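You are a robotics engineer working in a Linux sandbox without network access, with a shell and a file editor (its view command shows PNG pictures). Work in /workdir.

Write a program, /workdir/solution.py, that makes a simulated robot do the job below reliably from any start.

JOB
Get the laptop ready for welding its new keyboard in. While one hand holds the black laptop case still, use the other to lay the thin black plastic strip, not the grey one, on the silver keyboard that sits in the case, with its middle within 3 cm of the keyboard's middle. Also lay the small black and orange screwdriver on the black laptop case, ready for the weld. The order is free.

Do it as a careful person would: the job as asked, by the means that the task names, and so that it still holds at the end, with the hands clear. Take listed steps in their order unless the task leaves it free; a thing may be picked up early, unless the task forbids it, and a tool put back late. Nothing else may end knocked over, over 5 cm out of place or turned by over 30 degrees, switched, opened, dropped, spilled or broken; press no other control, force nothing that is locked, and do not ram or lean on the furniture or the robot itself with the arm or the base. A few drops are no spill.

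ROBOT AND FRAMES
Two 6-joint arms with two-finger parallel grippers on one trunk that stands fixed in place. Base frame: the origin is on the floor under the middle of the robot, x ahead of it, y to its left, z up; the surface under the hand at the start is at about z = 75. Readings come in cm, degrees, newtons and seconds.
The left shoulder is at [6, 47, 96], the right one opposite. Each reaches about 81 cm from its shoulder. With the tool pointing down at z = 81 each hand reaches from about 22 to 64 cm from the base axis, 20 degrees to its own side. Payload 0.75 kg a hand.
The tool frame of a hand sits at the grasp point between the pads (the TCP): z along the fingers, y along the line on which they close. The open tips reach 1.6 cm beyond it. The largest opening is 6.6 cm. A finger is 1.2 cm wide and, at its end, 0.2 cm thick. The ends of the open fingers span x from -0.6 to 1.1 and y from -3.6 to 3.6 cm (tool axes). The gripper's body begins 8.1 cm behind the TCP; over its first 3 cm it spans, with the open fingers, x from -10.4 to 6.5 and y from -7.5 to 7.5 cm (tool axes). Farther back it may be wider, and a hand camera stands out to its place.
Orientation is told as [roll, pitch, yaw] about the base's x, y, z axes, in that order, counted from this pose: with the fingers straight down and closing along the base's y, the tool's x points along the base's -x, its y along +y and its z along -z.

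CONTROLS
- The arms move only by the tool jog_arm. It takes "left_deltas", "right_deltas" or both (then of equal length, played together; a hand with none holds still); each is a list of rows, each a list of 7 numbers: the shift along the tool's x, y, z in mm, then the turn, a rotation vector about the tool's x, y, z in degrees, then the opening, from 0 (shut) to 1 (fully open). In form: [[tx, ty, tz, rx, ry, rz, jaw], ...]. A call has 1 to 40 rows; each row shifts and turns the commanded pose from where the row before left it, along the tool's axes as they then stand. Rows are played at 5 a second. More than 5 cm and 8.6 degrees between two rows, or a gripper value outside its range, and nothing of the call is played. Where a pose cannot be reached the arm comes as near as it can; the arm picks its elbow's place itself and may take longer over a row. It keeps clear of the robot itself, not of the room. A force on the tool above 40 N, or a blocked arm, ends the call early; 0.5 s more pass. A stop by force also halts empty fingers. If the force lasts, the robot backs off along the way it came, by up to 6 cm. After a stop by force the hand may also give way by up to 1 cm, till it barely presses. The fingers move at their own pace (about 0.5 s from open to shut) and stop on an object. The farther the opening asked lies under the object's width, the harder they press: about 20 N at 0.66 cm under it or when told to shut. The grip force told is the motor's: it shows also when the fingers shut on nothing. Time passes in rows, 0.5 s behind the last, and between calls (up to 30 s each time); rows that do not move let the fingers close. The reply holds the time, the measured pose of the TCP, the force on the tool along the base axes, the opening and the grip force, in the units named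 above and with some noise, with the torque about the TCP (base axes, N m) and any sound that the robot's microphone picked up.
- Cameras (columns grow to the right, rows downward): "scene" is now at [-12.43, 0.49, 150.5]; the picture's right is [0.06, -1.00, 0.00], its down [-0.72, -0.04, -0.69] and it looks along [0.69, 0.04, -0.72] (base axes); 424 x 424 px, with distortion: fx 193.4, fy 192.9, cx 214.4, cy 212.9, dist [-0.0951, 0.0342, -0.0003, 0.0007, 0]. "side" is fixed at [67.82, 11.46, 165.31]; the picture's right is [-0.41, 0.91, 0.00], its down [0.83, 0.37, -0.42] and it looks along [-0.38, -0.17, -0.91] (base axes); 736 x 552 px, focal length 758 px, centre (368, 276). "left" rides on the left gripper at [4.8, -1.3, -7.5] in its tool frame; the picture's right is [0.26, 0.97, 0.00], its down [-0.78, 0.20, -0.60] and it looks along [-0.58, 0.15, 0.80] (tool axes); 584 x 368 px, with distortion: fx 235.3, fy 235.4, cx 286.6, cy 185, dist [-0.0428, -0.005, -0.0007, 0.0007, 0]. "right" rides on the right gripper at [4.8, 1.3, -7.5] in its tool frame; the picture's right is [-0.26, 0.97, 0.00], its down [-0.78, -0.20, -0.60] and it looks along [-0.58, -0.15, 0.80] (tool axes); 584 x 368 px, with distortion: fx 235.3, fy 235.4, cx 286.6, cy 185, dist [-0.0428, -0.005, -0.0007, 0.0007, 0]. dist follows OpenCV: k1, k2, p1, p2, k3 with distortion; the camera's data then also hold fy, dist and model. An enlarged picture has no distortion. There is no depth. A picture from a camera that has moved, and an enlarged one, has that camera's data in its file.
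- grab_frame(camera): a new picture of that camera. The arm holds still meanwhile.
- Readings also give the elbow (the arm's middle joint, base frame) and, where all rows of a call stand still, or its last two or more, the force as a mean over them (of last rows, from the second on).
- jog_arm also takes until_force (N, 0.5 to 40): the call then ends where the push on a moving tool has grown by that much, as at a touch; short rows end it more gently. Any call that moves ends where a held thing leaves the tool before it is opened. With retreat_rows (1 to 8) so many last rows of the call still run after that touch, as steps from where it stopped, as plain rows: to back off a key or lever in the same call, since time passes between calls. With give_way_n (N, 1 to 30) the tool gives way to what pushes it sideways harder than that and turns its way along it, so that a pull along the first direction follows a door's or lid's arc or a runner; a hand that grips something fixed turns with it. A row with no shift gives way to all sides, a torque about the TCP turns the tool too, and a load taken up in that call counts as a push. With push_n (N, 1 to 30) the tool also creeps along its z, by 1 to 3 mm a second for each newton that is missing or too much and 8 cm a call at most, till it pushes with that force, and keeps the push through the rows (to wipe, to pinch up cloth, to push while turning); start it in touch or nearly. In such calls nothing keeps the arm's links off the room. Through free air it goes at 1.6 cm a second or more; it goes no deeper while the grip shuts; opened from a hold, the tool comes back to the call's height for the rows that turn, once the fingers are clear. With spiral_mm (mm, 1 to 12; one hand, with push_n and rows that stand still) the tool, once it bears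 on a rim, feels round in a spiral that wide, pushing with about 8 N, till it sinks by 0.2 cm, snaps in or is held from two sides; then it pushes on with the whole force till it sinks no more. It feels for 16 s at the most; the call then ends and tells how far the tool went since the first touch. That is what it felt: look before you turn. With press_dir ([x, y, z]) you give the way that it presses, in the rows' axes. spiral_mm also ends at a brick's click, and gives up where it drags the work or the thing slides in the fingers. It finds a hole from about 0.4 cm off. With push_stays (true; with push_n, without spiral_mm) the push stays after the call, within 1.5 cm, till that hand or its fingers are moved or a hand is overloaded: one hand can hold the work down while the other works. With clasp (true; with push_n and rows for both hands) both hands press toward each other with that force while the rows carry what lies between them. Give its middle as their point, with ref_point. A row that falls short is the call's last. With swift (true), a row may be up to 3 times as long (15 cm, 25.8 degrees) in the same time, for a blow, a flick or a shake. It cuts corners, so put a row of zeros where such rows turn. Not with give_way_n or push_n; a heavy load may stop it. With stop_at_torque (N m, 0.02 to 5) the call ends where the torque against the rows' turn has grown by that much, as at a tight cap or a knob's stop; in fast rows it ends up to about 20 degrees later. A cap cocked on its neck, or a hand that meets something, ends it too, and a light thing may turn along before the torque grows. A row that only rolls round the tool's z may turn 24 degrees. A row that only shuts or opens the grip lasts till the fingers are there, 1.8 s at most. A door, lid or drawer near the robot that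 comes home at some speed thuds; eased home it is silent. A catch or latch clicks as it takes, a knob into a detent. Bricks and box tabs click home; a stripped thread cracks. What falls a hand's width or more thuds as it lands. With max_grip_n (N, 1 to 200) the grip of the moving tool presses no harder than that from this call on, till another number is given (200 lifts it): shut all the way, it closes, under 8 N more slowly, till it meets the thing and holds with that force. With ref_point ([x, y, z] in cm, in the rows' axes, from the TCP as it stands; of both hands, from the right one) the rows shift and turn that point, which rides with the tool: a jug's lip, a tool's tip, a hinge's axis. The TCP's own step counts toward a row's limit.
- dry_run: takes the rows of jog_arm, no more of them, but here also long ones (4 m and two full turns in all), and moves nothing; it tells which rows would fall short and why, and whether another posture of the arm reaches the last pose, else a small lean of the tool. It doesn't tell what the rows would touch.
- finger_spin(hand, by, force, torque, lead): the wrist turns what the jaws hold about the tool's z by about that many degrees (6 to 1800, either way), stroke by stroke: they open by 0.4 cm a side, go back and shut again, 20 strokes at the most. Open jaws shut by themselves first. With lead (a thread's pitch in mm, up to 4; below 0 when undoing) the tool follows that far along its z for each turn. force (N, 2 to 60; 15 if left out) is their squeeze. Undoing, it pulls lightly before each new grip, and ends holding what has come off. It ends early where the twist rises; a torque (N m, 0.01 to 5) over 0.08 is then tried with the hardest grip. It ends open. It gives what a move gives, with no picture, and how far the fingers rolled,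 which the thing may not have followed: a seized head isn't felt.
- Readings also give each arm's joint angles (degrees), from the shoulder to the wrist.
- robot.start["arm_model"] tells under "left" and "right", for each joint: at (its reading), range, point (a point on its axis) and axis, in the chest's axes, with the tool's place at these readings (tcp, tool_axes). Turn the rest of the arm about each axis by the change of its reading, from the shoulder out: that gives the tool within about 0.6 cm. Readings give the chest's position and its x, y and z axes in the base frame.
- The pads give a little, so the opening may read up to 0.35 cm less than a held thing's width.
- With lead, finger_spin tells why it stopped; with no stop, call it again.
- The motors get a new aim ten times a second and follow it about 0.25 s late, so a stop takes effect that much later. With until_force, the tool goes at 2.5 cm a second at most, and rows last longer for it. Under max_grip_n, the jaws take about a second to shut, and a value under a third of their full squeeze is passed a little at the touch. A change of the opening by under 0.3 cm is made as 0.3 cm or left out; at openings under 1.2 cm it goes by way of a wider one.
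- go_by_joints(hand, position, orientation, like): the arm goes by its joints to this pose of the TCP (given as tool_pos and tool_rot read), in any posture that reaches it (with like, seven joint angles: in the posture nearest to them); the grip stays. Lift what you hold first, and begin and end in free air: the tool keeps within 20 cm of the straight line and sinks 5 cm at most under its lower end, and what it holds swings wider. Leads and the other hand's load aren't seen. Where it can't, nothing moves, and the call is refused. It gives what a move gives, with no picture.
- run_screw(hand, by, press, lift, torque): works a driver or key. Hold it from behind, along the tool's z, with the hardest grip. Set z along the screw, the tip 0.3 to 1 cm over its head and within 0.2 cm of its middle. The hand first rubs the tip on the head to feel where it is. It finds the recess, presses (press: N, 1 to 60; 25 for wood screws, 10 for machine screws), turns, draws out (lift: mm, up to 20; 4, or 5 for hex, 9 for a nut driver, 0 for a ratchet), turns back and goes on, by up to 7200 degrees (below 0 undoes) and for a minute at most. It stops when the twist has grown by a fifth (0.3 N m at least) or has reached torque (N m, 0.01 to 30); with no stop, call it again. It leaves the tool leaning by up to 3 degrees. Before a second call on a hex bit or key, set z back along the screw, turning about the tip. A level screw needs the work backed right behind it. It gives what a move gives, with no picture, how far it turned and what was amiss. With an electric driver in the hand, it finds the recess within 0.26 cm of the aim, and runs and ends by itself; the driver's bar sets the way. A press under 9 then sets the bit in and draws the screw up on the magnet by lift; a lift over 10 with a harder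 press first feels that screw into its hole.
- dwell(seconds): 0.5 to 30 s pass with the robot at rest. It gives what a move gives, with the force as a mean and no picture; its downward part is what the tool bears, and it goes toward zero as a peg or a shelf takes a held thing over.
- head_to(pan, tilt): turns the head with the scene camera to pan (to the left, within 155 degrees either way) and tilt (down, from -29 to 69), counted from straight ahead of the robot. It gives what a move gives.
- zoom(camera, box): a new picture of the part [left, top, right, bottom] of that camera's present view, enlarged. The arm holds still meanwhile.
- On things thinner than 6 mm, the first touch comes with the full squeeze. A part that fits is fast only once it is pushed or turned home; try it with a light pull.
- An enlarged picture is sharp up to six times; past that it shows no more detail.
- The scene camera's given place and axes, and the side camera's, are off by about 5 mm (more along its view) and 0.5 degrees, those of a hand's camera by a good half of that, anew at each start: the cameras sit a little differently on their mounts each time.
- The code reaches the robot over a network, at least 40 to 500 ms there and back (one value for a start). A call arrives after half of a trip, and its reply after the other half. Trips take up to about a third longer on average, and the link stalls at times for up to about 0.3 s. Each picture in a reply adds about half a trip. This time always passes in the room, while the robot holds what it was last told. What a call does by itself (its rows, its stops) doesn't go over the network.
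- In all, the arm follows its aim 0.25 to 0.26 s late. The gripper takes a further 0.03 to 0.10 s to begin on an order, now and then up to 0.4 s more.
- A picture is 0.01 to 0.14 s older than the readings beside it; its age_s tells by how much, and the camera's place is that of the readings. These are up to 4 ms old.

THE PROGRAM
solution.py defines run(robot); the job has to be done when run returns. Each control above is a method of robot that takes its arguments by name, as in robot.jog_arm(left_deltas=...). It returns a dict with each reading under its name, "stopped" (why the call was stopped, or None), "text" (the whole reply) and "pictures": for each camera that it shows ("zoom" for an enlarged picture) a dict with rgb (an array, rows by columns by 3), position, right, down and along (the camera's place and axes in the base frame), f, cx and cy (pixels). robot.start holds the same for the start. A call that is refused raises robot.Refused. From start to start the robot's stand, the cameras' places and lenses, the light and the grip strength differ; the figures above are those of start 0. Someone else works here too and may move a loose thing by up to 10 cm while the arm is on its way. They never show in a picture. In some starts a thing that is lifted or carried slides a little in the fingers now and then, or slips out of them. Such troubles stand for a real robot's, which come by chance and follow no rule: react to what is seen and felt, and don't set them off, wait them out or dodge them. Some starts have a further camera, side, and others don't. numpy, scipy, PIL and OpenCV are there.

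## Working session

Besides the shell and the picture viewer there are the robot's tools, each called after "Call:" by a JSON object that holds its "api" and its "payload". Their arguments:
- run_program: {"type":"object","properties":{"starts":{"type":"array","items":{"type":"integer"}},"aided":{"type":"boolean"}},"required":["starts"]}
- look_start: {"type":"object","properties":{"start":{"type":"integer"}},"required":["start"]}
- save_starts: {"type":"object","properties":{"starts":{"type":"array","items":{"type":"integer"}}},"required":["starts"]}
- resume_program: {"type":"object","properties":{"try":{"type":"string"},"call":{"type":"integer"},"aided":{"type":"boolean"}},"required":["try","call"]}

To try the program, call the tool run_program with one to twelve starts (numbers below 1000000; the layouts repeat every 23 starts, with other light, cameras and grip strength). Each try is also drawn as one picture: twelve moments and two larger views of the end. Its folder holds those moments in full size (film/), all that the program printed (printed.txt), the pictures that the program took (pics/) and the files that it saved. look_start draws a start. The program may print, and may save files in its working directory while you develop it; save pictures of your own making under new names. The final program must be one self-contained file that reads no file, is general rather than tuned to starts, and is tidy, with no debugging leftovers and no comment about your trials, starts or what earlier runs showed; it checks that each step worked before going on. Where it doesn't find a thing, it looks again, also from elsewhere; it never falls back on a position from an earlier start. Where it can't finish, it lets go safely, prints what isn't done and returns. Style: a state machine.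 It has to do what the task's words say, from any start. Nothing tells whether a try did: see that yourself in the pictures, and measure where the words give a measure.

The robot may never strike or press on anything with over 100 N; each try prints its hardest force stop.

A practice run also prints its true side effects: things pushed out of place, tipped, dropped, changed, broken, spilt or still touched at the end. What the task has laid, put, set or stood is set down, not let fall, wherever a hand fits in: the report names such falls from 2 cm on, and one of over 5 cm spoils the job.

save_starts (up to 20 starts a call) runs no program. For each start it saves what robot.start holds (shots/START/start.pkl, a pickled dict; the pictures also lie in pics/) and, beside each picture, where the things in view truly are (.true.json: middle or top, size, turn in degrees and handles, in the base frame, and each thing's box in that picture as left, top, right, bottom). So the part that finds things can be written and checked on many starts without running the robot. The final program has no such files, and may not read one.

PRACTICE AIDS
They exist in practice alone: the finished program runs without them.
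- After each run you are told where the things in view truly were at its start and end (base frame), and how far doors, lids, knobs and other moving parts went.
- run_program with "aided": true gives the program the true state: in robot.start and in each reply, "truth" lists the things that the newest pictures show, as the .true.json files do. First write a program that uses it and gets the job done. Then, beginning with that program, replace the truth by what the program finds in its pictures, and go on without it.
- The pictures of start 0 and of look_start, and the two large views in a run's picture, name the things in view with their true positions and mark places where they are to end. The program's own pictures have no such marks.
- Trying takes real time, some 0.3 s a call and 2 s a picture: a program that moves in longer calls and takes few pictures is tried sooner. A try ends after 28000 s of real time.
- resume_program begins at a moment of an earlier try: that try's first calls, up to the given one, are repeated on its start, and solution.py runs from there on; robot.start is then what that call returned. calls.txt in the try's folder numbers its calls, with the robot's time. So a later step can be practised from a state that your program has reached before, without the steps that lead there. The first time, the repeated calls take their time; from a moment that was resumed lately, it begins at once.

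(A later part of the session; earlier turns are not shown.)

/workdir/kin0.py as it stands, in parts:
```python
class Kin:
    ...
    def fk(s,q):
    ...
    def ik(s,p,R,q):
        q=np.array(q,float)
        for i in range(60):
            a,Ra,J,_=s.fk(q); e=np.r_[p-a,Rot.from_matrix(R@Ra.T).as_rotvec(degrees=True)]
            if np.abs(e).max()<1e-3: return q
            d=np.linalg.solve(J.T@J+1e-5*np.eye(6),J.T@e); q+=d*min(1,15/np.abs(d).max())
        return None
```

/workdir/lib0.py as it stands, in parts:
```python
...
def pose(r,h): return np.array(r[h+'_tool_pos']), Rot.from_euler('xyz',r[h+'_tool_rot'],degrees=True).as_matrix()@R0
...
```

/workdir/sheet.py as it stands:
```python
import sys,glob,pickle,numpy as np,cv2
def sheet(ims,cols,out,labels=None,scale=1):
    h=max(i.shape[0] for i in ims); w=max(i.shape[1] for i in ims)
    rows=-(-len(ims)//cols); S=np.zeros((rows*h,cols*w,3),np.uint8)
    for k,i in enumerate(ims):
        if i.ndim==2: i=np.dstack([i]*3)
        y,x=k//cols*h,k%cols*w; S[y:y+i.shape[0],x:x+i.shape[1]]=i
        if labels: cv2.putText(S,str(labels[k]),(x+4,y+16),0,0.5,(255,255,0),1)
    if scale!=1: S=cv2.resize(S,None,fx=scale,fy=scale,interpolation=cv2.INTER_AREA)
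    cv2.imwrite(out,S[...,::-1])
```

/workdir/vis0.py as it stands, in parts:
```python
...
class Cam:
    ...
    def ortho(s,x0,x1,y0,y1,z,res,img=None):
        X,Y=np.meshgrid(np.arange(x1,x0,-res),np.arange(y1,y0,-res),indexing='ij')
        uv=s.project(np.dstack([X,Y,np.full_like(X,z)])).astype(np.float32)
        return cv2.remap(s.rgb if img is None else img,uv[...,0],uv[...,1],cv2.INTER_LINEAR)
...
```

Call:
{"api": "run_program", "payload": {"starts": [0,1,2,3,4,5,6,7,8,9], "aided": true}}

```text
start 0: the program ran to its end; ended at 43 s after 35 calls; force stops 0; side effects: none; picture: runs/008_start0/film.png
truly, at the start (base frame, cm): black plastic strip middle [52.2, 6.8, 75.7], turned -106.0 degrees; laptop top case middle [37.1, 4.0, 75.6], turned -90.0 degrees; new laptop keyboard middle [40.2, 4.3, 75.6], turned -90.0 degrees; small screwdriver middle [61.1, -9.5, 76.7], turned 84.0 degrees; green soldering iron middle [36.1, 30.0, 76.3], turned -72.0 degrees; steel bracket middle [48.5, 29.2, 75.1], turned -90.0 degrees; keyboard flat lead middle [36.7, -10.4, 77.8], turned to -0.1 degrees (shut -25.0, open 150.0); keyboard flat lead end middle [42.0, -8.6, 78.3], turned to -0.0 degrees (shut -25.0, open 150.0); first parts box lid middle [58.0, 21.1, 75.9], turned to -0.0 degrees (shut 0.0, open 186.0); second parts box lid middle [58.0, 16.6, 75.9], turned to -0.0 degrees (shut 0.0, open 186.0); pliers middle [34.9, -22.2, 75.8], turned -178.0 degrees; silicone repair mat middle [45.7, 3.3, 75.4], turned -90.0 degrees; soldering iron stand middle [63.0, 31.1, 79.7], turned -117.0 degrees; grey plastic strip middle [58.2, 5.8, 75.6], turned -97.0 degrees; steel pry tool middle [50.4, 0.6, 75.4], turned -92.0 degrees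; third parts box lid middle [65.0, 12.5, 75.5], turned to 185.6 degrees (shut 0.0, open 186.0)
truly, at the end (base frame, cm): black plastic strip middle [52.2, 6.8, 75.7], turned -106.0 degrees; laptop top case middle [37.1, 4.0, 75.6], turned -90.0 degrees; new laptop keyboard middle [40.2, 4.3, 75.6], turned -90.0 degrees; small screwdriver middle [61.1, -9.5, 76.7], turned 84.0 degrees; green soldering iron middle [36.1, 30.0, 76.3], turned -72.0 degrees; pliers middle [34.9, -22.2, 75.8], turned -178.0 degrees; thermometer switch middle [41.2, -50.3, 78.1], turned to -12.0 degrees (shut -12.0, open 12.0); keyboard flat lead middle [36.7, -10.4, 77.8], turned to -0.1 degrees (shut -25.0, open 150.0); steel bracket middle [48.5, 29.2, 75.1], turned -90.0 degrees; old laptop keyboard middle [51.0, -33.1, 75.3], turned 2.0 degrees; tip thermometer middle [46.0, -48.0, 76.6], turned -90.0 degrees; keyboard flat lead end middle [42.0, -8.6, 78.3], turned to -0.0 degrees (shut -25.0, open 150.0); big flat screwdriver middle [31.7, -61.4, 76.2], turned -90.0 degrees; small wooden brush middle [56.0, -33.0, 75.9], turned -165.0 degrees; first parts box lid middle [58.0, 21.1, 75.9], turned to -0.0 degrees (shut 0.0, open 186.0); sponge middle [60.0, -46.0, 76.6]
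truly, parts that move: keyboard flat lead turns from -25 (shut) to 150 (open) degrees: -0.1 at the start, -0.1 to -0.1 on the way, -0.1 at the end; keyboard flat lead end turns from -25 (shut) to 150 (open) degrees: -0 at the start, -0 to -0 on the way, -0 at the end; first parts box lid turns from 0 (shut) to 186 (open) degrees: -0 at the start, -0 to -0 on the way, -0 at the end; second parts box lid turns from 0 (shut) to 186 (open) degrees: -0 at the start, -0 to -0 on the way, -0 at the end; third parts box lid turns from 0 (shut) to 186 (open) degrees: 185.6 at the start, 185.6 to 185.6 on the way, 185.6 at the end; tweezers arm turns from 0 (shut) to 3 (open) degrees: -0 at the start, -0 to -0 on the way, -0 at the end; thermometer switch turns from -12 (shut) to 12 (open) degrees: -12 at the start, -12 to -12 on the way, -12 at the end

start 1: the program ran to its end; ended at 38 s after 35 calls; force stops 0; side effects: none; picture: runs/008_start1/film.png
truly, at the start (base frame, cm): black plastic strip middle [47.2, 11.9, 75.7], turned -106.0 degrees; laptop top case middle [32.1, 9.0, 75.6], turned -90.0 degrees; new laptop keyboard middle [35.2, 9.3, 75.6], turned -90.0 degrees; small screwdriver middle [56.1, -4.5, 76.7], turned 84.0 degrees; keyboard flat lead middle [31.7, -5.3, 77.8], turned to -0.1 degrees (shut -25.0, open 150.0); keyboard flat lead end middle [37.0, -3.5, 78.3], turned to -0.0 degrees (shut -25.0, open 150.0); pliers middle [29.9, -17.2, 75.8], turned -178.0 degrees; green soldering iron middle [31.1, 35.0, 76.3], turned -72.0 degrees; steel bracket middle [43.5, 34.2, 75.1], turned -90.0 degrees; silicone repair mat middle [40.7, 8.3, 75.4], turned -90.0 degrees; second parts box lid middle [53.0, 21.6, 75.9],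 turned to -0.0 degrees (shut 0.0, open 186.0); first parts box lid middle [53.0, 26.1, 75.9], turned to -0.0 degrees (shut 0.0, open 186.0); steel pry tool middle [45.4, 5.6, 75.4], turned -92.0 degrees; grey plastic strip middle [53.2, 10.9, 75.6], turned -97.0 degrees; third parts box lid middle [60.0, 17.5, 75.5], turned to 185.6 degrees (shut 0.0, open 186.0); soldering iron stand middle [58.0, 36.1, 79.7], turned -117.0 degrees
truly, at the end (base frame, cm): black plastic strip middle [47.2, 11.9, 75.7], turned -106.0 degrees; laptop top case middle [32.1, 9.0, 75.6], turned -90.0 degrees; new laptop keyboard middle [35.2, 9.3, 75.6], turned -90.0 degrees; small screwdriver middle [56.1, -4.5, 76.7], turned 84.0 degrees; green soldering iron middle [31.1, 35.0, 76.3], turned -72.0 degrees; pliers middle [29.9, -17.2, 75.8], turned -178.0 degrees; tip thermometer middle [41.0, -43.0, 76.6], turned -90.0 degrees; steel bracket middle [43.5, 34.2, 75.1], turned -90.0 degrees; old laptop keyboard middle [46.0, -28.1, 75.3], turned 2.0 degrees; big flat screwdriver middle [26.7, -56.4, 76.2], turned -90.0 degrees; small wooden brush middle [51.0, -28.0, 75.9], turned -165.0 degrees; keyboard flat lead middle [31.7, -5.3, 77.8], turned to -0.1 degrees (shut -25.0, open 150.0); first parts box lid middle [53.0, 26.1, 75.9], turned to -0.0 degrees (shut 0.0, open 186.0); second parts box lid middle [53.0, 21.6, 75.9], turned to -0.0 degrees (shut 0.0, open 186.0); sponge middle [55.0, -41.0, 76.6]; keyboard flat lead end middle [37.0, -3.5, 78.3], turned to -0.0 degrees (shut -25.0, open 150.0)
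truly, parts that move: keyboard flat lead turns from -25 (shut) to 150 (open) degrees: -0.1 at the start, -0.1 to -0.1 on the way, -0.1 at the end; keyboard flat lead end turns from -25 (shut) to 150 (open) degrees: -0 at the start, -0 to -0 on the way, -0 at the end; second parts box lid turns from 0 (shut) to 186 (open) degrees: -0 at the start, -0 to -0 on the way, -0 at the end; first parts box lid turns from 0 (shut) to 186 (open) degrees: -0 at the start, -0 to -0 on the way, -0 at the end; third parts box lid turns from 0 (shut) to 186 (open) degrees: 185.6 at the start, 185.6 to 185.6 on the way, 185.6 at the end; thermometer switch turns from -12 (shut) to 12 (open) degrees: -12 at the start, -12 to -12 on the way, -12 at the end; tweezers arm turns from 0 (shut) to 3 (open) degrees: -0 at the start, -0 to -0 on the way, -0 at the end

start 2: the program ran to its end; ended at 46 s after 35 calls; force stops 0; side effects: none; picture: runs/008_start2/film.png
truly, at the start (base frame, cm): black plastic strip middle [47.2, 6.8, 75.7], turned -106.0 degrees; laptop top case middle [32.1, 4.0, 75.6], turned -90.0 degrees; new laptop keyboard middle [35.2, 4.3, 75.6], turned -90.0 degrees; small screwdriver middle [56.1, -9.5, 76.7], turned 84.0 degrees; keyboard flat lead end middle [37.0, -8.6, 78.3], turned to -0.0 degrees (shut -25.0, open 150.0); keyboard flat lead middle [31.7, -10.4, 77.8], turned to -0.1 degrees (shut -25.0, open 150.0); pliers middle [29.9, -22.2, 75.8], turned -178.0 degrees; green soldering iron middle [31.1, 30.0, 76.3], turned -72.0 degrees; steel pry tool middle [45.4, 0.6, 75.4], turned -92.0 degrees; silicone repair mat middle [40.7, 3.3, 75.4], turned -90.0 degrees; tweezers arm middle [52.0, -4.6, 76.1], turned to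 -0.0 degrees (shut 0.0, open 3.0); steel tweezers middle [52.0, -5.1, 75.6], turned -94.0 degrees; steel bracket middle [43.5, 29.2, 75.1], turned -90.0 degrees; second parts box lid middle [53.0, 16.6, 75.9], turned to -0.0 degrees (shut 0.0, open 186.0); first parts box lid middle [53.0, 21.1, 75.9], turned to -0.0 degrees (shut 0.0, open 186.0); grey plastic strip middle [53.2, 5.8, 75.6], turned -97.0 degrees
truly, at the end (base frame, cm): black plastic strip middle [47.2, 6.8, 75.7], turned -106.0 degrees; laptop top case middle [32.1, 4.0, 75.6], turned -90.0 degrees; new laptop keyboard middle [35.2, 4.3, 75.6], turned -90.0 degrees; small screwdriver middle [56.1, -9.5, 76.7], turned 84.0 degrees; green soldering iron middle [31.1, 30.0, 76.3], turned -72.0 degrees; pliers middle [29.9, -22.2, 75.8], turned -178.0 degrees; steel bracket middle [43.5, 29.2, 75.1], turned -90.0 degrees; thermometer switch middle [36.2, -50.3, 78.1], turned to -12.0 degrees (shut -12.0, open 12.0); old laptop keyboard middle [46.0, -33.1, 75.3], turned 2.0 degrees; keyboard flat lead middle [31.7, -10.4, 77.8], turned to -0.1 degrees (shut -25.0, open 150.0); tip thermometer middle [41.0, -48.0, 76.6], turned -90.0 degrees; small wooden brush middle [51.0, -33.0, 75.9], turned -165.0 degrees; keyboard flat lead end middle [37.0, -8.6, 78.3], turned to -0.0 degrees (shut -25.0, open 150.0); big flat screwdriver middle [26.7, -61.4, 76.2], turned -90.0 degrees; first parts box lid middle [53.0, 21.1, 75.9], turned to -0.0 degrees (shut 0.0, open 186.0); sponge middle [55.0, -46.0, 76.6]
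truly, parts that move: keyboard flat lead end turns from -25 (shut) to 150 (open) degrees: -0 at the start, -0 to -0 on the way, -0 at the end; keyboard flat lead turns from -25 (shut) to 150 (open) degrees: -0.1 at the start, -0.1 to -0.1 on the way, -0.1 at the end; tweezers arm turns from 0 (shut) to 3 (open) degrees: -0 at the start, -0 to -0 on the way, -0 at the end; second parts box lid turns from 0 (shut) to 186 (open) degrees: -0 at the start, -0 to -0 on the way, -0 at the end; first parts box lid turns from 0 (shut) to 186 (open) degrees: -0 at the start, -0 to -0 on the way, -0 at the end; thermometer switch turns from -12 (shut) to 12 (open) degrees: -12 at the start, -12 to -12 on the way, -12 at the end; third parts box lid turns from 0 (shut) to 186 (open) degrees: 185.6 at the start, 185.6 to 185.6 on the way, 185.6 at the end

start 3: the program ran to its end; ended at 39 s after 35 calls; force stops 0; side effects: none; picture: runs/008_start3/film.png
truly, at the start (base frame, cm): black plastic strip middle [52.2, 6.8, 75.7], turned -106.0 degrees; laptop top case middle [37.1, 4.0, 75.6], turned -90.0 degrees; new laptop keyboard middle [40.2, 4.3, 75.6], turned -90.0 degrees; small screwdriver middle [61.1, -9.5, 76.7], turned 84.0 degrees; green soldering iron middle [36.1, 30.0, 76.3], turned -72.0 degrees; keyboard flat lead middle [36.7, -10.4, 77.8], turned to -0.1 degrees (shut -25.0, open 150.0); keyboard flat lead end middle [42.0, -8.6, 78.3], turned to -0.0 degrees (shut -25.0, open 150.0); silicone repair mat middle [45.7, 3.3, 75.4], turned -90.0 degrees; pliers middle [34.9, -22.2, 75.8], turned -178.0 degrees; steel bracket middle [48.5, 29.2, 75.1], turned -90.0 degrees; second parts box lid middle [58.0, 16.6, 75.9],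 turned to -0.0 degrees (shut 0.0, open 186.0); first parts box lid middle [58.0, 21.1, 75.9], turned to -0.0 degrees (shut 0.0, open 186.0); steel pry tool middle [50.4, 0.6, 75.4], turned -92.0 degrees; grey plastic strip middle [58.2, 5.8, 75.6], turned -97.0 degrees; third parts box lid middle [65.0, 12.5, 75.5], turned to 185.6 degrees (shut 0.0, open 186.0); tweezers arm middle [57.0, -4.6, 76.1], turned to -0.0 degrees (shut 0.0, open 3.0)
truly, at the end (base frame, cm): black plastic strip middle [52.2, 6.8, 75.7], turned -106.0 degrees; laptop top case middle [37.1, 4.0, 75.6], turned -90.0 degrees; new laptop keyboard middle [40.2, 4.3, 75.6], turned -90.0 degrees; small screwdriver middle [61.1, -9.5, 76.7], turned 84.0 degrees; green soldering iron middle [36.1, 30.0, 76.3], turned -72.0 degrees; pliers middle [34.9, -22.2, 75.8], turned -178.0 degrees; thermometer switch middle [41.2, -50.3, 78.1], turned to -12.0 degrees (shut -12.0, open 12.0); keyboard flat lead middle [36.7, -10.4, 77.8], turned to -0.1 degrees (shut -25.0, open 150.0); steel bracket middle [48.5, 29.2, 75.1], turned -90.0 degrees; old laptop keyboard middle [51.0, -33.1, 75.3], turned 2.0 degrees; tip thermometer middle [46.0, -48.0, 76.6], turned -90.0 degrees; keyboard flat lead end middle [42.0, -8.6, 78.3], turned to -0.0 degrees (shut -25.0, open 150.0); big flat screwdriver middle [31.7, -61.4, 76.2], turned -90.0 degrees; small wooden brush middle [56.0, -33.0, 75.9], turned -165.0 degrees; first parts box lid middle [58.0, 21.1, 75.9], turned to -0.0 degrees (shut 0.0, open 186.0); sponge middle [60.0, -46.0, 76.6]
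truly, parts that move: keyboard flat lead turns from -25 (shut) to 150 (open) degrees: -0.1 at the start, -0.1 to -0.1 on the way, -0.1 at the end; keyboard flat lead end turns from -25 (shut) to 150 (open) degrees: -0 at the start, -0 to -0 on the way, -0 at the end; second parts box lid turns from 0 (shut) to 186 (open) degrees: -0 at the start, -0 to -0 on the way, -0 at the end; first parts box lid turns from 0 (shut) to 186 (open) degrees: -0 at the start, -0 to -0 on the way, -0 at the end; third parts box lid turns from 0 (shut) to 186 (open) degrees: 185.6 at the start, 185.6 to 185.6 on the way, 185.6 at the end; tweezers arm turns from 0 (shut) to 3 (open) degrees: -0 at the start, -0 to -0 on the way, -0 at the end; thermometer switch turns from -12 (shut) to 12 (open) degrees: -12 at the start, -12 to -12 on the way, -12 at the end

start 4: the program ran to its end; ended at 52 s after 35 calls; force stops 0; side effects: none; picture: runs/008_start4/film.png
truly, at the start (base frame, cm): black plastic strip middle [47.2, 11.8, 75.7], turned -106.0 degrees; laptop top case middle [32.1, 9.0, 75.6], turned -90.0 degrees; new laptop keyboard middle [35.2, 9.3, 75.6], turned -90.0 degrees; small screwdriver middle [56.1, -4.5, 76.7], turned 84.0 degrees; keyboard flat lead middle [31.7, -5.4, 77.8], turned to -0.1 degrees (shut -25.0, open 150.0); keyboard flat lead end middle [37.0, -3.6, 78.3], turned to -0.0 degrees (shut -25.0, open 150.0); pliers middle [29.9, -17.2, 75.8], turned -178.0 degrees; steel bracket middle [43.5, 34.2, 75.1], turned -90.0 degrees; first parts box lid middle [53.0, 26.1, 75.9], turned to -0.0 degrees (shut 0.0, open 186.0); second parts box lid middle [53.0, 21.6, 75.9], turned to -0.0 degrees (shut 0.0, open 186.0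); steel pry tool middle [45.4, 5.6, 75.4], turned -92.0 degrees; green soldering iron middle [31.1, 35.0, 76.3], turned -72.0 degrees; silicone repair mat middle [40.7, 8.3, 75.4], turned -90.0 degrees; tweezers arm middle [52.0, 0.4, 76.1], turned to -0.0 degrees (shut 0.0, open 3.0); soldering iron stand middle [58.0, 36.1, 79.7], turned -117.0 degrees; steel tweezers middle [52.0, -0.1, 75.6], turned -94.0 degrees
truly, at the end (base frame, cm): black plastic strip middle [47.2, 11.8, 75.7], turned -106.0 degrees; laptop top case middle [32.1, 9.0, 75.6], turned -90.0 degrees; new laptop keyboard middle [35.2, 9.3, 75.6], turned -90.0 degrees; small screwdriver middle [56.1, -4.5, 76.7], turned 84.0 degrees; green soldering iron middle [31.1, 35.0, 76.3], turned -72.0 degrees; thermometer switch middle [36.2, -45.3, 78.1], turned to -12.0 degrees (shut -12.0, open 12.0); tip thermometer middle [41.0, -43.0, 76.6], turned -90.0 degrees; pliers middle [29.9, -17.2, 75.8], turned -178.0 degrees; steel bracket middle [43.5, 34.2, 75.1], turned -90.0 degrees; old laptop keyboard middle [46.0, -28.1, 75.3], turned 2.0 degrees; big flat screwdriver middle [26.7, -56.4, 76.2], turned -90.0 degrees; small wooden brush middle [51.0, -28.0, 75.9], turned -165.0 degrees; keyboard flat lead middle [31.7, -5.4, 77.8], turned to -0.1 degrees (shut -25.0, open 150.0); first parts box lid middle [53.0, 26.1, 75.9], turned to -0.0 degrees (shut 0.0, open 186.0); sponge middle [55.0, -41.0, 76.6]; second parts box lid middle [53.0, 21.6, 75.9], turned to -0.0 degrees (shut 0.0, open 186.0)
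truly, parts that move: keyboard flat lead turns from -25 (shut) to 150 (open) degrees: -0.1 at the start, -0.1 to -0.1 on the way, -0.1 at the end; keyboard flat lead end turns from -25 (shut) to 150 (open) degrees: -0 at the start, -0 to -0 on the way, -0 at the end; first parts box lid turns from 0 (shut) to 186 (open) degrees: -0 at the start, -0 to -0 on the way, -0 at the end; second parts box lid turns from 0 (shut) to 186 (open) degrees: -0 at the start, -0 to -0 on the way, -0 at the end; tweezers arm turns from 0 (shut) to 3 (open) degrees: -0 at the start, -0 to -0 on the way, -0 at the end; thermometer switch turns from -12 (shut) to 12 (open) degrees: -12 at the start, -12 to -12 on the way, -12 at the end; third parts box lid turns from 0 (shut) to 186 (open) degrees: 185.6 at the start, 185.6 to 185.6 on the way, 185.6 at the end

start 5: the program ran to its end; ended at 44 s after 35 calls; force stops 0; side effects: none; picture: runs/008_start5/film.png
truly, at the start (base frame, cm): black plastic strip middle [47.2, 6.9, 75.7], turned -106.0 degrees; laptop top case middle [32.1, 4.0, 75.6], turned -90.0 degrees; new laptop keyboard middle [35.2, 4.3, 75.6], turned -90.0 degrees; small screwdriver middle [56.1, -9.5, 76.7], turned 84.0 degrees; keyboard flat lead end middle [37.0, -8.5, 78.3], turned to -0.0 degrees (shut -25.0, open 150.0); keyboard flat lead middle [31.7, -10.3, 77.8], turned to -0.1 degrees (shut -25.0, open 150.0); green soldering iron middle [31.1, 30.0, 76.3], turned -72.0 degrees; second parts box lid middle [53.0, 16.6, 75.9], turned to -0.0 degrees (shut 0.0, open 186.0); steel bracket middle [43.5, 29.2, 75.1], turned -90.0 degrees; pliers middle [29.9, -22.2, 75.8], turned -178.0 degrees; silicone repair mat middle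 [40.7, 3.3, 75.4], turned -90.0 degrees; first parts box lid middle [53.0, 21.1, 75.9], turned to -0.0 degrees (shut 0.0, open 186.0); steel pry tool middle [45.4, 0.6, 75.4], turned -92.0 degrees; grey plastic strip middle [53.2, 5.9, 75.6], turned -97.0 degrees; tweezers arm middle [52.0, -4.6, 76.1], turned to -0.0 degrees (shut 0.0, open 3.0); steel tweezers middle [52.0, -5.1, 75.6], turned -94.0 degrees
truly, at the end (base frame, cm): black plastic strip middle [47.2, 6.9, 75.7], turned -106.0 degrees; laptop top case middle [32.1, 4.0, 75.6], turned -90.0 degrees; new laptop keyboard middle [35.2, 4.3, 75.6], turned -90.0 degrees; small screwdriver middle [56.1, -9.5, 76.7], turned 84.0 degrees; green soldering iron middle [31.1, 30.0, 76.3], turned -72.0 degrees; pliers middle [29.9, -22.2, 75.8], turned -178.0 degrees; steel bracket middle [43.5, 29.2, 75.1], turned -90.0 degrees; thermometer switch middle [36.2, -50.3, 78.1], turned to -12.0 degrees (shut -12.0, open 12.0); old laptop keyboard middle [46.0, -33.1, 75.3], turned 2.0 degrees; keyboard flat lead middle [31.7, -10.3, 77.8], turned to -0.1 degrees (shut -25.0, open 150.0); tip thermometer middle [41.0, -48.0, 76.6], turned -90.0 degrees; small wooden brush middle [51.0, -33.0, 75.9], turned -165.0 degrees; keyboard flat lead end middle [37.0, -8.5, 78.3], turned to -0.0 degrees (shut -25.0, open 150.0); big flat screwdriver middle [26.7, -61.4, 76.2], turned -90.0 degrees; first parts box lid middle [53.0, 21.1, 75.9], turned to -0.0 degrees (shut 0.0, open 186.0); sponge middle [55.0, -46.0, 76.6]
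truly, parts that move: keyboard flat lead end turns from -25 (shut) to 150 (open) degrees: -0 at the start, -0 to -0 on the way, -0 at the end; keyboard flat lead turns from -25 (shut) to 150 (open) degrees: -0.1 at the start, -0.1 to -0.1 on the way, -0.1 at the end; second parts box lid turns from 0 (shut) to 186 (open) degrees: -0 at the start, -0 to -0 on the way, -0 at the end; first parts box lid turns from 0 (shut) to 186 (open) degrees: -0 at the start, -0 to -0 on the way, -0 at the end; tweezers arm turns from 0 (shut) to 3 (open) degrees: -0 at the start, -0 to -0 on the way, -0 at the end; thermometer switch turns from -12 (shut) to 12 (open) degrees: -12 at the start, -12 to -12 on the way, -12 at the end; third parts box lid turns from 0 (shut) to 186 (open) degrees: 185.6 at the start, 185.6 to 185.6 on the way, 185.6 at the end

start 6: the program ran to its end; ended at 49 s after 35 calls; force stops 0; side effects: none; picture: runs/008_start6/film.png
truly, at the start (base frame, cm): black plastic strip middle [52.2, 6.8, 75.7], turned -106.0 degrees; laptop top case middle [37.1, 4.0, 75.6], turned -90.0 degrees; new laptop keyboard middle [40.2, 4.3, 75.6], turned -90.0 degrees; small screwdriver middle [61.1, -9.5, 76.7], turned 84.0 degrees; green soldering iron middle [36.1, 30.0, 76.3], turned -72.0 degrees; keyboard flat lead middle [36.7, -10.4, 77.8], turned to -0.1 degrees (shut -25.0, open 150.0); keyboard flat lead end middle [42.0, -8.6, 78.3], turned to -0.0 degrees (shut -25.0, open 150.0); pliers middle [34.9, -22.2, 75.8], turned -178.0 degrees; steel bracket middle [48.5, 29.2, 75.1], turned -90.0 degrees; silicone repair mat middle [45.7, 3.3, 75.4], turned -90.0 degrees; first parts box lid middle [58.0, 21.1, 75.9], turned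 to -0.0 degrees (shut 0.0, open 186.0); second parts box lid middle [58.0, 16.6, 75.9], turned to -0.0 degrees (shut 0.0, open 186.0); steel pry tool middle [50.4, 0.6, 75.4], turned -92.0 degrees; grey plastic strip middle [58.2, 5.8, 75.6], turned -97.0 degrees; tweezers arm middle [57.0, -4.6, 76.1], turned to -0.0 degrees (shut 0.0, open 3.0); soldering iron stand middle [63.0, 31.1, 79.7], turned -117.0 degrees
truly, at the end (base frame, cm): black plastic strip middle [52.2, 6.8, 75.7], turned -106.0 degrees; laptop top case middle [37.1, 4.0, 75.6], turned -90.0 degrees; new laptop keyboard middle [40.2, 4.3, 75.6], turned -90.0 degrees; small screwdriver middle [61.1, -9.5, 76.7], turned 84.0 degrees; green soldering iron middle [36.1, 30.0, 76.3], turned -72.0 degrees; pliers middle [34.9, -22.2, 75.8], turned -178.0 degrees; keyboard flat lead middle [36.7, -10.4, 77.8], turned to -0.1 degrees (shut -25.0, open 150.0); steel bracket middle [48.5, 29.2, 75.1], turned -90.0 degrees; old laptop keyboard middle [51.0, -33.1, 75.3], turned 2.0 degrees; tip thermometer middle [46.0, -48.0, 76.6], turned -90.0 degrees; keyboard flat lead end middle [42.0, -8.6, 78.3], turned to -0.0 degrees (shut -25.0, open 150.0); big flat screwdriver middle [31.7, -61.4, 76.2], turned -90.0 degrees; small wooden brush middle [56.0, -33.0, 75.9], turned -165.0 degrees; first parts box lid middle [58.0, 21.1, 75.9], turned to -0.0 degrees (shut 0.0, open 186.0); sponge middle [60.0, -46.0, 76.6]; second parts box lid middle [58.0, 16.6, 75.9], turned to -0.0 degrees (shut 0.0, open 186.0)
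truly, parts that move: keyboard flat lead turns from -25 (shut) to 150 (open) degrees: -0.1 at the start, -0.1 to -0.1 on the way, -0.1 at the end; keyboard flat lead end turns from -25 (shut) to 150 (open) degrees: -0 at the start, -0 to -0 on the way, -0 at the end; first parts box lid turns from 0 (shut) to 186 (open) degrees: -0 at the start, -0 to -0 on the way, -0 at the end; second parts box lid turns from 0 (shut) to 186 (open) degrees: -0 at the start, -0 to -0 on the way, -0 at the end; tweezers arm turns from 0 (shut) to 3 (open) degrees: -0 at the start, -0 to -0 on the way, -0 at the end; thermometer switch turns from -12 (shut) to 12 (open) degrees: -12 at the start, -12 to -12 on the way, -12 at the end; third parts box lid turns from 0 (shut) to 186 (open) degrees: 185.6 at the start, 185.6 to 185.6 on the way, 185.6 at the end

start 7: the program ran to its end; ended at 44 s after 35 calls; force stops 0; side effects: none; picture: runs/008_start7/film.png
truly, at the start (base frame, cm): black plastic strip middle [47.2, 11.8, 75.7], turned -106.0 degrees; laptop top case middle [32.1, 9.0, 75.6], turned -90.0 degrees; new laptop keyboard middle [35.2, 9.3, 75.6], turned -90.0 degrees; small screwdriver middle [56.1, -4.5, 76.7], turned 84.0 degrees; keyboard flat lead end middle [37.0, -3.6, 78.3], turned to -0.0 degrees (shut -25.0, open 150.0); keyboard flat lead middle [31.7, -5.4, 77.8], turned to -0.1 degrees (shut -25.0, open 150.0); pliers middle [29.9, -17.2, 75.8], turned -178.0 degrees; silicone repair mat middle [40.7, 8.3, 75.4], turned -90.0 degrees; steel pry tool middle [45.4, 5.6, 75.4], turned -92.0 degrees; green soldering iron middle [31.1, 35.0, 76.3], turned -72.0 degrees; tweezers arm middle [52.0, 0.4, 76.1], turned to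 -0.0 degrees (shut 0.0, open 3.0); second parts box lid middle [53.0, 21.6, 75.9], turned to -0.0 degrees (shut 0.0, open 186.0); steel tweezers middle [52.0, -0.1, 75.6], turned -94.0 degrees; steel bracket middle [43.5, 34.2, 75.1], turned -90.0 degrees; first parts box lid middle [53.0, 26.1, 75.9], turned to -0.0 degrees (shut 0.0, open 186.0); grey plastic strip middle [53.2, 10.8, 75.6], turned -97.0 degrees
truly, at the end (base frame, cm): black plastic strip middle [47.6, 7.2, 75.7], turned -108.0 degrees; laptop top case middle [32.1, 9.0, 75.6], turned -90.0 degrees; new laptop keyboard middle [35.2, 9.3, 75.6], turned -90.0 degrees; small screwdriver middle [56.1, -4.5, 76.7], turned 84.0 degrees; green soldering iron middle [31.1, 35.0, 76.3], turned -72.0 degrees; thermometer switch middle [36.2, -45.3, 78.1], turned to -12.0 degrees (shut -12.0, open 12.0); pliers middle [29.9, -17.2, 75.8], turned -178.0 degrees; tip thermometer middle [41.0, -43.0, 76.6], turned -90.0 degrees; steel bracket middle [43.5, 34.2, 75.1], turned -90.0 degrees; old laptop keyboard middle [46.0, -28.1, 75.3], turned 2.0 degrees; big flat screwdriver middle [26.7, -56.4, 76.2], turned -90.0 degrees; small wooden brush middle [51.0, -28.0, 75.9], turned -165.0 degrees; keyboard flat lead middle [31.7, -5.4, 77.8], turned to -0.2 degrees (shut -25.0, open 150.0); first parts box lid middle [53.0, 26.1, 75.9], turned to -0.0 degrees (shut 0.0, open 186.0); sponge middle [55.0, -41.0, 76.6]; keyboard flat lead end middle [37.0, -3.6, 78.3], turned to -0.0 degrees (shut -25.0, open 150.0)
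truly, parts that move: keyboard flat lead end turns from -25 (shut) to 150 (open) degrees: -0 at the start, -0 to -0 on the way, -0 at the end; keyboard flat lead turns from -25 (shut) to 150 (open) degrees: -0.1 at the start, -0.2 to -0.1 on the way, -0.2 at the end; tweezers arm turns from 0 (shut) to 3 (open) degrees: -0 at the start, -0 to -0 on the way, -0 at the end; second parts box lid turns from 0 (shut) to 186 (open) degrees: -0 at the start, -0 to -0 on the way, -0 at the end; first parts box lid turns from 0 (shut) to 186 (open) degrees: -0 at the start, -0 to -0 on the way, -0 at the end; thermometer switch turns from -12 (shut) to 12 (open) degrees: -12 at the start, -12 to -12 on the way, -12 at the end; third parts box lid turns from 0 (shut) to 186 (open) degrees: 185.6 at the start, 185.6 to 185.7 on the way, 185.7 at the end

start 8: the program ran to its end; ended at 51 s after 35 calls; force stops 0; side effects: none; picture: runs/008_start8/film.png
truly, at the start (base frame, cm): black plastic strip middle [47.2, 6.9, 75.7], turned -106.0 degrees; laptop top case middle [32.1, 4.0, 75.6], turned -90.0 degrees; new laptop keyboard middle [35.2, 4.3, 75.6], turned -90.0 degrees; small screwdriver middle [56.1, -9.5, 76.7], turned 84.0 degrees; keyboard flat lead end middle [37.0, -8.5, 78.3], turned to -0.0 degrees (shut -25.0, open 150.0); keyboard flat lead middle [31.7, -10.3, 77.8], turned to -0.1 degrees (shut -25.0, open 150.0); pliers middle [29.9, -22.2, 75.8], turned -178.0 degrees; tweezers arm middle [52.0, -4.6, 76.1], turned to -0.0 degrees (shut 0.0, open 3.0); steel tweezers middle [52.0, -5.1, 75.6], turned -94.0 degrees; steel pry tool middle [45.4, 0.6, 75.4], turned -92.0 degrees; silicone repair mat middle [40.7, 3.3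, 75.4], turned -90.0 degrees; old laptop keyboard middle [46.0, -33.1, 75.3], turned 2.0 degrees; small wooden brush middle [51.0, -33.0, 75.9], turned -165.0 degrees; grey plastic strip middle [53.2, 5.9, 75.6], turned -97.0 degrees; green soldering iron middle [31.1, 30.0, 76.3], turned -72.0 degrees; magnifying glass middle [65.0, -7.0, 75.9], turned -85.0 degrees
truly, at the end (base frame, cm): black plastic strip middle [47.2, 6.9, 75.7], turned -106.0 degrees; laptop top case middle [32.1, 4.0, 75.6], turned -90.0 degrees; new laptop keyboard middle [35.2, 4.3, 75.6], turned -90.0 degrees; small screwdriver middle [56.1, -9.5, 76.7], turned 84.0 degrees; green soldering iron middle [31.1, 30.0, 76.3], turned -72.0 degrees; pliers middle [29.9, -22.2, 75.8], turned -178.0 degrees; thermometer switch middle [36.2, -50.3, 78.1], turned to -12.0 degrees (shut -12.0, open 12.0); old laptop keyboard middle [46.0, -33.1, 75.3], turned 2.0 degrees; steel bracket middle [43.5, 29.2, 75.1], turned -90.0 degrees; tip thermometer middle [41.0, -48.0, 76.6], turned -90.0 degrees; keyboard flat lead middle [31.7, -10.3, 77.8], turned to -0.1 degrees (shut -25.0, open 150.0); small wooden brush middle [51.0, -33.0, 75.9], turned -165.0 degrees; keyboard flat lead end middle [37.0, -8.5, 78.3], turned to -0.0 degrees (shut -25.0, open 150.0); big flat screwdriver middle [26.7, -61.4, 76.2], turned -90.0 degrees; first parts box lid middle [53.0, 21.1, 75.9], turned to -0.0 degrees (shut 0.0, open 186.0); sponge middle [55.0, -46.0, 76.6]
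truly, parts that move: keyboard flat lead end turns from -25 (shut) to 150 (open) degrees: -0 at the start, -0 to -0 on the way, -0 at the end; keyboard flat lead turns from -25 (shut) to 150 (open) degrees: -0.1 at the start, -0.1 to -0.1 on the way, -0.1 at the end; tweezers arm turns from 0 (shut) to 3 (open) degrees: -0 at the start, -0 to -0 on the way, -0 at the end; thermometer switch turns from -12 (shut) to 12 (open) degrees: -12 at the start, -12 to -12 on the way, -12 at the end; first parts box lid turns from 0 (shut) to 186 (open) degrees: -0 at the start, -0 to -0 on the way, -0 at the end; second parts box lid turns from 0 (shut) to 186 (open) degrees: -0 at the start, -0 to -0 on the way, -0 at the end; third parts box lid turns from 0 (shut) to 186 (open) degrees: 185.6 at the start, 185.6 to 185.6 on the way, 185.6 at the end

start 9: the program ran to its end; ended at 46 s after 35 calls; force stops 0; side effects: none; picture: runs/008_start9/film.png
truly, at the start (base frame, cm): black plastic strip middle [52.2, 6.8, 75.7], turned -106.0 degrees; laptop top case middle [37.1, 4.0, 75.6], turned -90.0 degrees; new laptop keyboard middle [40.2, 4.3, 75.6], turned -90.0 degrees; small screwdriver middle [61.1, -9.5, 76.7], turned 84.0 degrees; green soldering iron middle [36.1, 30.0, 76.3], turned -72.0 degrees; steel bracket middle [48.5, 29.2, 75.1], turned -90.0 degrees; keyboard flat lead middle [36.7, -10.4, 77.8], turned to -0.1 degrees (shut -25.0, open 150.0); keyboard flat lead end middle [42.0, -8.6, 78.3], turned to -0.0 degrees (shut -25.0, open 150.0); silicone repair mat middle [45.7, 3.3, 75.4], turned -90.0 degrees; first parts box lid middle [58.0, 21.1, 75.9], turned to -0.0 degrees (shut 0.0, open 186.0); second parts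 box lid middle [58.0, 16.6, 75.9], turned to -0.0 degrees (shut 0.0, open 186.0); pliers middle [34.9, -22.2, 75.8], turned -178.0 degrees; steel pry tool middle [50.4, 0.6, 75.4], turned -92.0 degrees; grey plastic strip middle [58.2, 5.8, 75.6], turned -97.0 degrees; soldering iron stand middle [63.0, 31.1, 79.7], turned -117.0 degrees; third parts box lid middle [65.0, 12.5, 75.5], turned to 185.6 degrees (shut 0.0, open 186.0)
truly, at the end (base frame, cm): black plastic strip middle [52.2, 6.8, 75.7], turned -106.0 degrees; laptop top case middle [37.1, 4.0, 75.6], turned -90.0 degrees; new laptop keyboard middle [40.2, 4.3, 75.6], turned -90.0 degrees; small screwdriver middle [61.1, -9.5, 76.7], turned 84.0 degrees; green soldering iron middle [36.1, 30.0, 76.3], turned -72.0 degrees; pliers middle [34.9, -22.2, 75.8], turned -178.0 degrees; keyboard flat lead middle [36.7, -10.4, 77.8], turned to -0.1 degrees (shut -25.0, open 150.0); steel bracket middle [48.5, 29.2, 75.1], turned -90.0 degrees; old laptop keyboard middle [51.0, -33.1, 75.3], turned 2.0 degrees; tip thermometer middle [46.0, -48.0, 76.6], turned -90.0 degrees; keyboard flat lead end middle [42.0, -8.6, 78.3], turned to -0.0 degrees (shut -25.0, open 150.0); big flat screwdriver middle [31.7, -61.4, 76.2], turned -90.0 degrees; small wooden brush middle [56.0, -33.0, 75.9], turned -165.0 degrees; first parts box lid middle [58.0, 21.1, 75.9], turned to -0.0 degrees (shut 0.0, open 186.0); sponge middle [60.0, -46.0, 76.6]; second parts box lid middle [58.0, 16.6, 75.9], turned to -0.0 degrees (shut 0.0, open 186.0)
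truly, parts that move: keyboard flat lead turns from -25 (shut) to 150 (open) degrees: -0.1 at the start, -0.1 to -0.1 on the way, -0.1 at the end; keyboard flat lead end turns from -25 (shut) to 150 (open) degrees: -0 at the start, -0 to -0 on the way, -0 at the end; first parts box lid turns from 0 (shut) to 186 (open) degrees: -0 at the start, -0 to -0 on the way, -0 at the end; second parts box lid turns from 0 (shut) to 186 (open) degrees: -0 at the start, -0 to -0 on the way, -0 at the end; third parts box lid turns from 0 (shut) to 186 (open) degrees: 185.6 at the start, 185.6 to 185.6 on the way, 185.6 at the end; tweezers arm turns from 0 (shut) to 3 (open) degrees: -0 at the start, -0 to -0 on the way, -0 at the end; thermometer switch turns from -12 (shut) to 12 (open) degrees: -12 at the start, -12 to -12 on the way, -12 at the end
```

```bash
cd /workdir; cat > an1.py <<'E'
import cv2
exec(open('lib0.py').read()); exec(open('kin0.py').read())
np.set_printoptions(precision=2,suppress=True,linewidth=160)
EE=[];TT=[]
for s in range(10):
    MOV,st=pickle.load(open(f'runs/008_start{s}/mov.pkl','rb'))
    K={h:Kin(st,h) for h in ('left','right')}
    D={h:[] for h in K}; fe=[]
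    for m in MOV:
        h=m['h']; k=K[h]; q=np.array(m['after'][h+'_joint angles'])[k.use]; q0=np.array(m['before'][h+'_joint angles'])[k.use]
        p,R=pose(m['after'],h); a,Ra,J,_=k.fk(q); fe.append(np.linalg.norm(a-p))
        qm=k.ik(p,R,q); qc=k.ik(*m['cmd'],q)
        if qc is None or qm is None: print('no ik',s,m['tag']); continue
        e=qc-qm
        tau=-(J[:3].T*180/np.pi/100@m['after'][h+'_ft_force']+J[3:].T@m['after'][h+'_ft_torque'])
        if s==0 and h=='left' or m['tag'].endswith('gbj') and s<2: print(h[0],m['tag'][:5].ljust(5),'dq',(q-q0).round(1),'lag',e,'tau',tau)
        if not m['tag'].endswith('gbj'):
            EE.append(e);TT.append(tau)
            D[h].append(np.where(np.abs(q-q0)>1,e*np.sign(q-q0),np.nan))
    print(s,'fkerr',round(max(fe),2),*[np.nanmedian(D[h],0) for h in K])
EE=np.array(EE);TT=np.array(TT)
for j in range(6):
    a=np.polyfit(np.radians(EE[:,j]),TT[:,j],1); print(j,a,np.std(TT[:,j]-np.polyval(a,np.radians(EE[:,j]))),np.std(TT[:,j]))
E
python3 an1.py
```

```text
l       dq [ -3.2 -32.5  42.2   0.1 -10.6  -3.2] lag [ 0.04 -0.36  0.45  0.05 -0.    0.22] tau [-0.31  0.39  4.1  -0.17  2.04 -0.01]
l       dq [ -2.1  52.4 -50.   26.6  -5.4  61.3] lag [ 0.03  0.59 -0.37  0.36 -0.38  0.15] tau [-1.29 -1.2  -4.84  0.62 -3.56  0.04]
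l       dq [  4.5  21.  -29.6  -1.5   5.6   8.4] lag [ 0.02  0.45 -0.48  0.1   0.02  0.19] tau [-1.87 -3.45 -6.71  0.49 -5.33  0.01]
l down  dq [ 0.   1.2 -0.6 -0.1 -0.3 -0.1] lag [-0.01  0.05  0.65  0.41 -0.72 -0.33] tau [-0.49  0.   -2.5   0.18 -2.92 -0.05]
l down  dq [ 0.   0.8 -0.1  0.1 -1.  -0.4] lag [-0.01  0.02  1.04  0.5  -0.88 -0.42] tau [-0.54  0.83 -1.46  0.06 -2.26 -0.01]
l down  dq [ 0.   0.3  0.3  0.2 -0.8 -0.5] lag [ 0.02  0.14  1.    0.47 -0.6  -0.34] tau [ 0.63  3.81  3.07 -0.38  1.11 -0.  ]
l up    dq [0.  0.  0.1 0.  0.  0. ] lag [ 0.02 -0.3   0.72  0.32 -0.14  0.01] tau [ 0.8   2.38  3.32 -0.27  2.54  0.02]
l up    dq [0.  0.1 0.1 0.  0.9 0.3] lag [-0.03 -1.12  0.25  0.17  0.08  0.18] tau [ 0.23 -0.73  0.73 -0.07  1.4  -0.02]
l up    dq [ 0.   0.  -0.1 -0.2  1.1  0.7] lag [-0.01 -1.93 -0.08  0.12  0.02  0.11] tau [ 0.03 -3.57 -2.12  0.42 -0.17 -0.03]
l       dq [  9.8 -17.9  33.6   2.6 -18.5   1. ] lag [ 0.07 -1.98  1.2   0.78 -0.73 -0.13] tau [ 1.63  0.18  4.98 -0.23  3.48  0.07]
l down  dq [ 0.1 -0.1  0.5  0.4 -1.2 -0.4] lag [ 0.04 -0.83  1.05  0.87 -0.73 -0.59] tau [ 0.97  1.49  3.34 -0.26  1.69  0.03]
l down  dq [ 0.  -0.1  0.5  0.6 -1.3 -1. ] lag [ 0.08  0.24  0.73  0.71 -0.59 -0.38] tau [ 0.69  3.44  3.58 -0.44  1.13  0.02]
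l down  dq [ 0.   0.3  0.2  0.3 -0.5 -0.4] lag [ 0.04  0.53  0.67  0.74 -0.5  -0.43] tau [ 0.76  3.24  2.86 -0.24  0.67  0.08]
l       dq [ 0.1 -3.2 -0.8 -2.2  5.6  4. ] lag [-0.06 -1.68 -0.28  0.4   0.09 -0.11] tau [-0.22 -4.1  -3.06  0.55 -0.46 -0.  ]
l       dq [-12.7 -54.5  46.4 -26.4  14.8 -73. ] lag [ 0.37 -0.51 -0.23 -0.37  0.94  0.29] tau [-0.03  0.43  4.13 -0.15  2.82 -0.04]
r gbj   dq [  5.4 -46.5  42.4 -19.7  24.6 -81.1] lag [ 0.13 -1.56  0.06 -0.11  0.47 -0.43] tau [ 0.38  0.13  3.93  0.15  2.98 -0.05]
r after dq [ 0.1  0.   0.  -0.2  0.3 -0.1] lag [ 0.05 -1.53  0.01  0.01  0.3  -0.25] tau [ 0.48  0.02  3.71  0.22  2.85 -0.06]
0 fkerr 0.09 [-0.03  0.51  0.45  0.36  0.38 -0.11] [ 0.28  0.77  0.63  0.06  0.17 -0.01]
r gbj   dq [ -2.5 -43.8  37.6 -16.8  29.1 -90.3] lag [-0.23 -1.56  0.15 -0.11  0.39 -0.39] tau [ 0.12  0.39  4.68 -0.11  3.27 -0.09]
r after dq [-0.1 -0.2  0.2  0.   0.2 -0.2] lag [-0.22 -1.37  0.02 -0.1   0.33 -0.18] tau [-0.18  0.13  4.37 -0.26  3.26 -0.05]
1 fkerr 0.09 [0.12 0.89 0.55 0.21 0.26 0.17] [ 0.1   0.76  0.66 -0.29  0.37  0.37]
2 fkerr 0.09 [0.07 0.99 0.77 0.19 0.33 0.09] [ 0.24  0.73  0.58 -0.25  0.4   0.34]
3 fkerr 0.09 [0.16 1.02 0.63 0.12 0.37 0.15] [-0.01  1.02  0.88 -0.02  0.18  0.09]
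4 fkerr 0.1 [0.22 0.7  0.28 0.18 0.27 0.24] [ 0.26  0.35  0.58 -0.32  0.25  0.29]
5 fkerr 0.09 [0.22 0.97 0.95 0.12 0.37 0.35] [0.14 1.01 0.63 0.04 0.17 0.2 ]
6 fkerr 0.1 [0.07 0.87 0.54 0.39 0.38 0.23] [ 0.07  0.75  0.82 -0.2   0.41  0.43]
7 fkerr 0.08 [0.2  0.84 0.43 0.23 0.29 0.19] [ 0.08  0.6   0.71 -0.05  0.36  0.12]
8 fkerr 0.08 [0.07 0.74 0.46 0.17 0.48 0.2 ] [0.15 0.79 0.45 0.38 0.31 0.  ]
9 fkerr 0.09 [0.14 0.78 0.46 0.39 0.43 0.1 ] [ 0.21  0.76  0.67 -0.37  0.4   0.19]
0 [102.58  -0.12] 0.8703364013305576 0.9228646139848969
1 [45.43  0.01] 1.9865965444666454 2.136939627172295
2 [307.88  -0.8 ] 2.2651894257092073 3.9396716536031557
3 [-4.85  0.07] 0.3385039406152559 0.3401929567066782
4 [-4.96 -0.36] 2.508706632297671 2.508914782907933
5 [0.13 0.02] 0.04827631838081181 0.048282779225067095
```

```bash
cd /workdir; python3 -c "
from sheet import *; from vis0 import *
ims=[]
for s in (1,3,4,5,7,8):
    L=pickle.load(open(f'runs/008_start{s}/log.pkl','rb'))
    l=[l for l in L if l['tag']=='wide2'][0]; c=Cam(l['pic'])
    ims.append(c.ortho(16,74,-32,36,75.7,0.125))
sheet(ims,3,'v/a.png')
"
```

```text
(no output)
```

View /workdir/v/a.png

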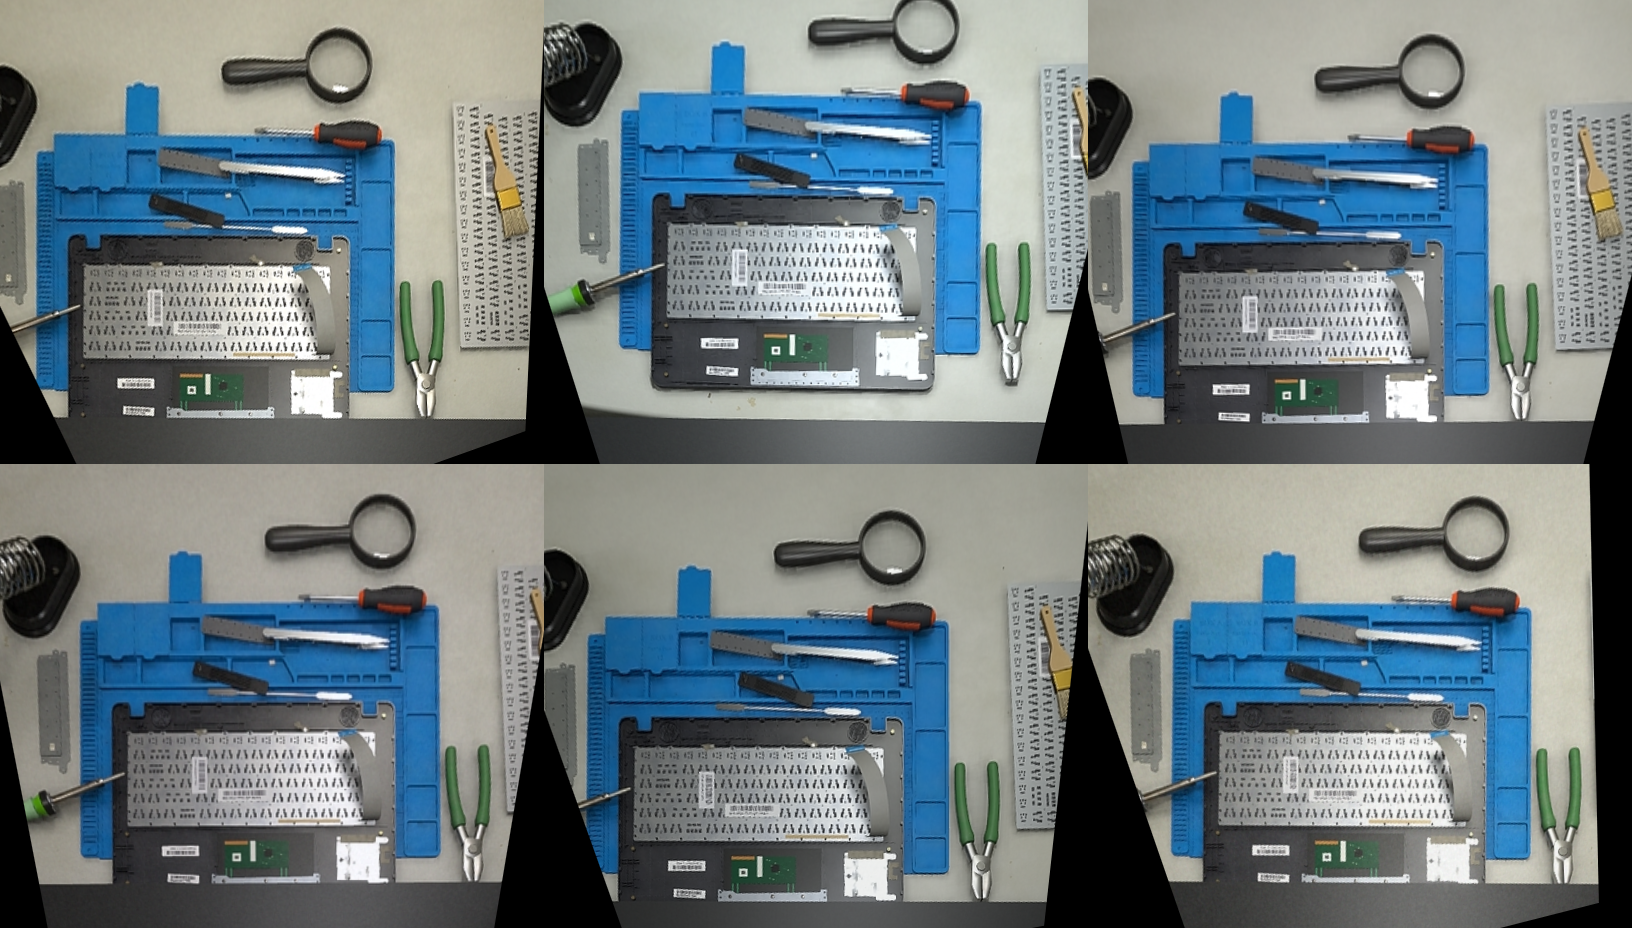

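```bash
cd /workdir; python3 -c "
from sheet import *; from vis0 import *
ims=[];lab=[]
for s,tags in ((3,('strip_near','hold','sd_hover')),(4,('strip_hover','kb','sd_near')),(7,('strip_far','strip_hover','sd_hover'))):
    L=pickle.load(open(f'runs/008_start{s}/log.pkl','rb'))
    for t in tags:
        l=[l for l in L if l['tag']==t][0]; ims.append(l['pic']['rgb']); lab.append(f'{s} {t}')
    if s==7:
        for l in L: print(l['tag'],[t['centre'] for t in l['truth'] if t['name']=='black plastic strip'],end='; ')
sheet(ims,3,'v/a.png',lab,0.85)
"
```

```text
wide [[47.2, 11.8, 75.7]]; tile [[47.2, 11.8, 75.7]]; tile [[47.2, 11.8, 75.7]]; strip_far [[47.2, 11.8, 75.7]]; strip_hover [[47.2, 11.8, 75.7]]; strip_near [[47.6, 7.2, 75.7]]; kb [[47.6, 7.2, 75.7]]; hold [[47.6, 7.2, 75.7]]; sd_far [[47.6, 7.2, 75.7]]; sd_hover [[47.6, 7.2, 75.7]]; sd_near [[47.6, 7.2, 75.7]]; wide2 [[47.6, 7.2, 75.7]]; 
```

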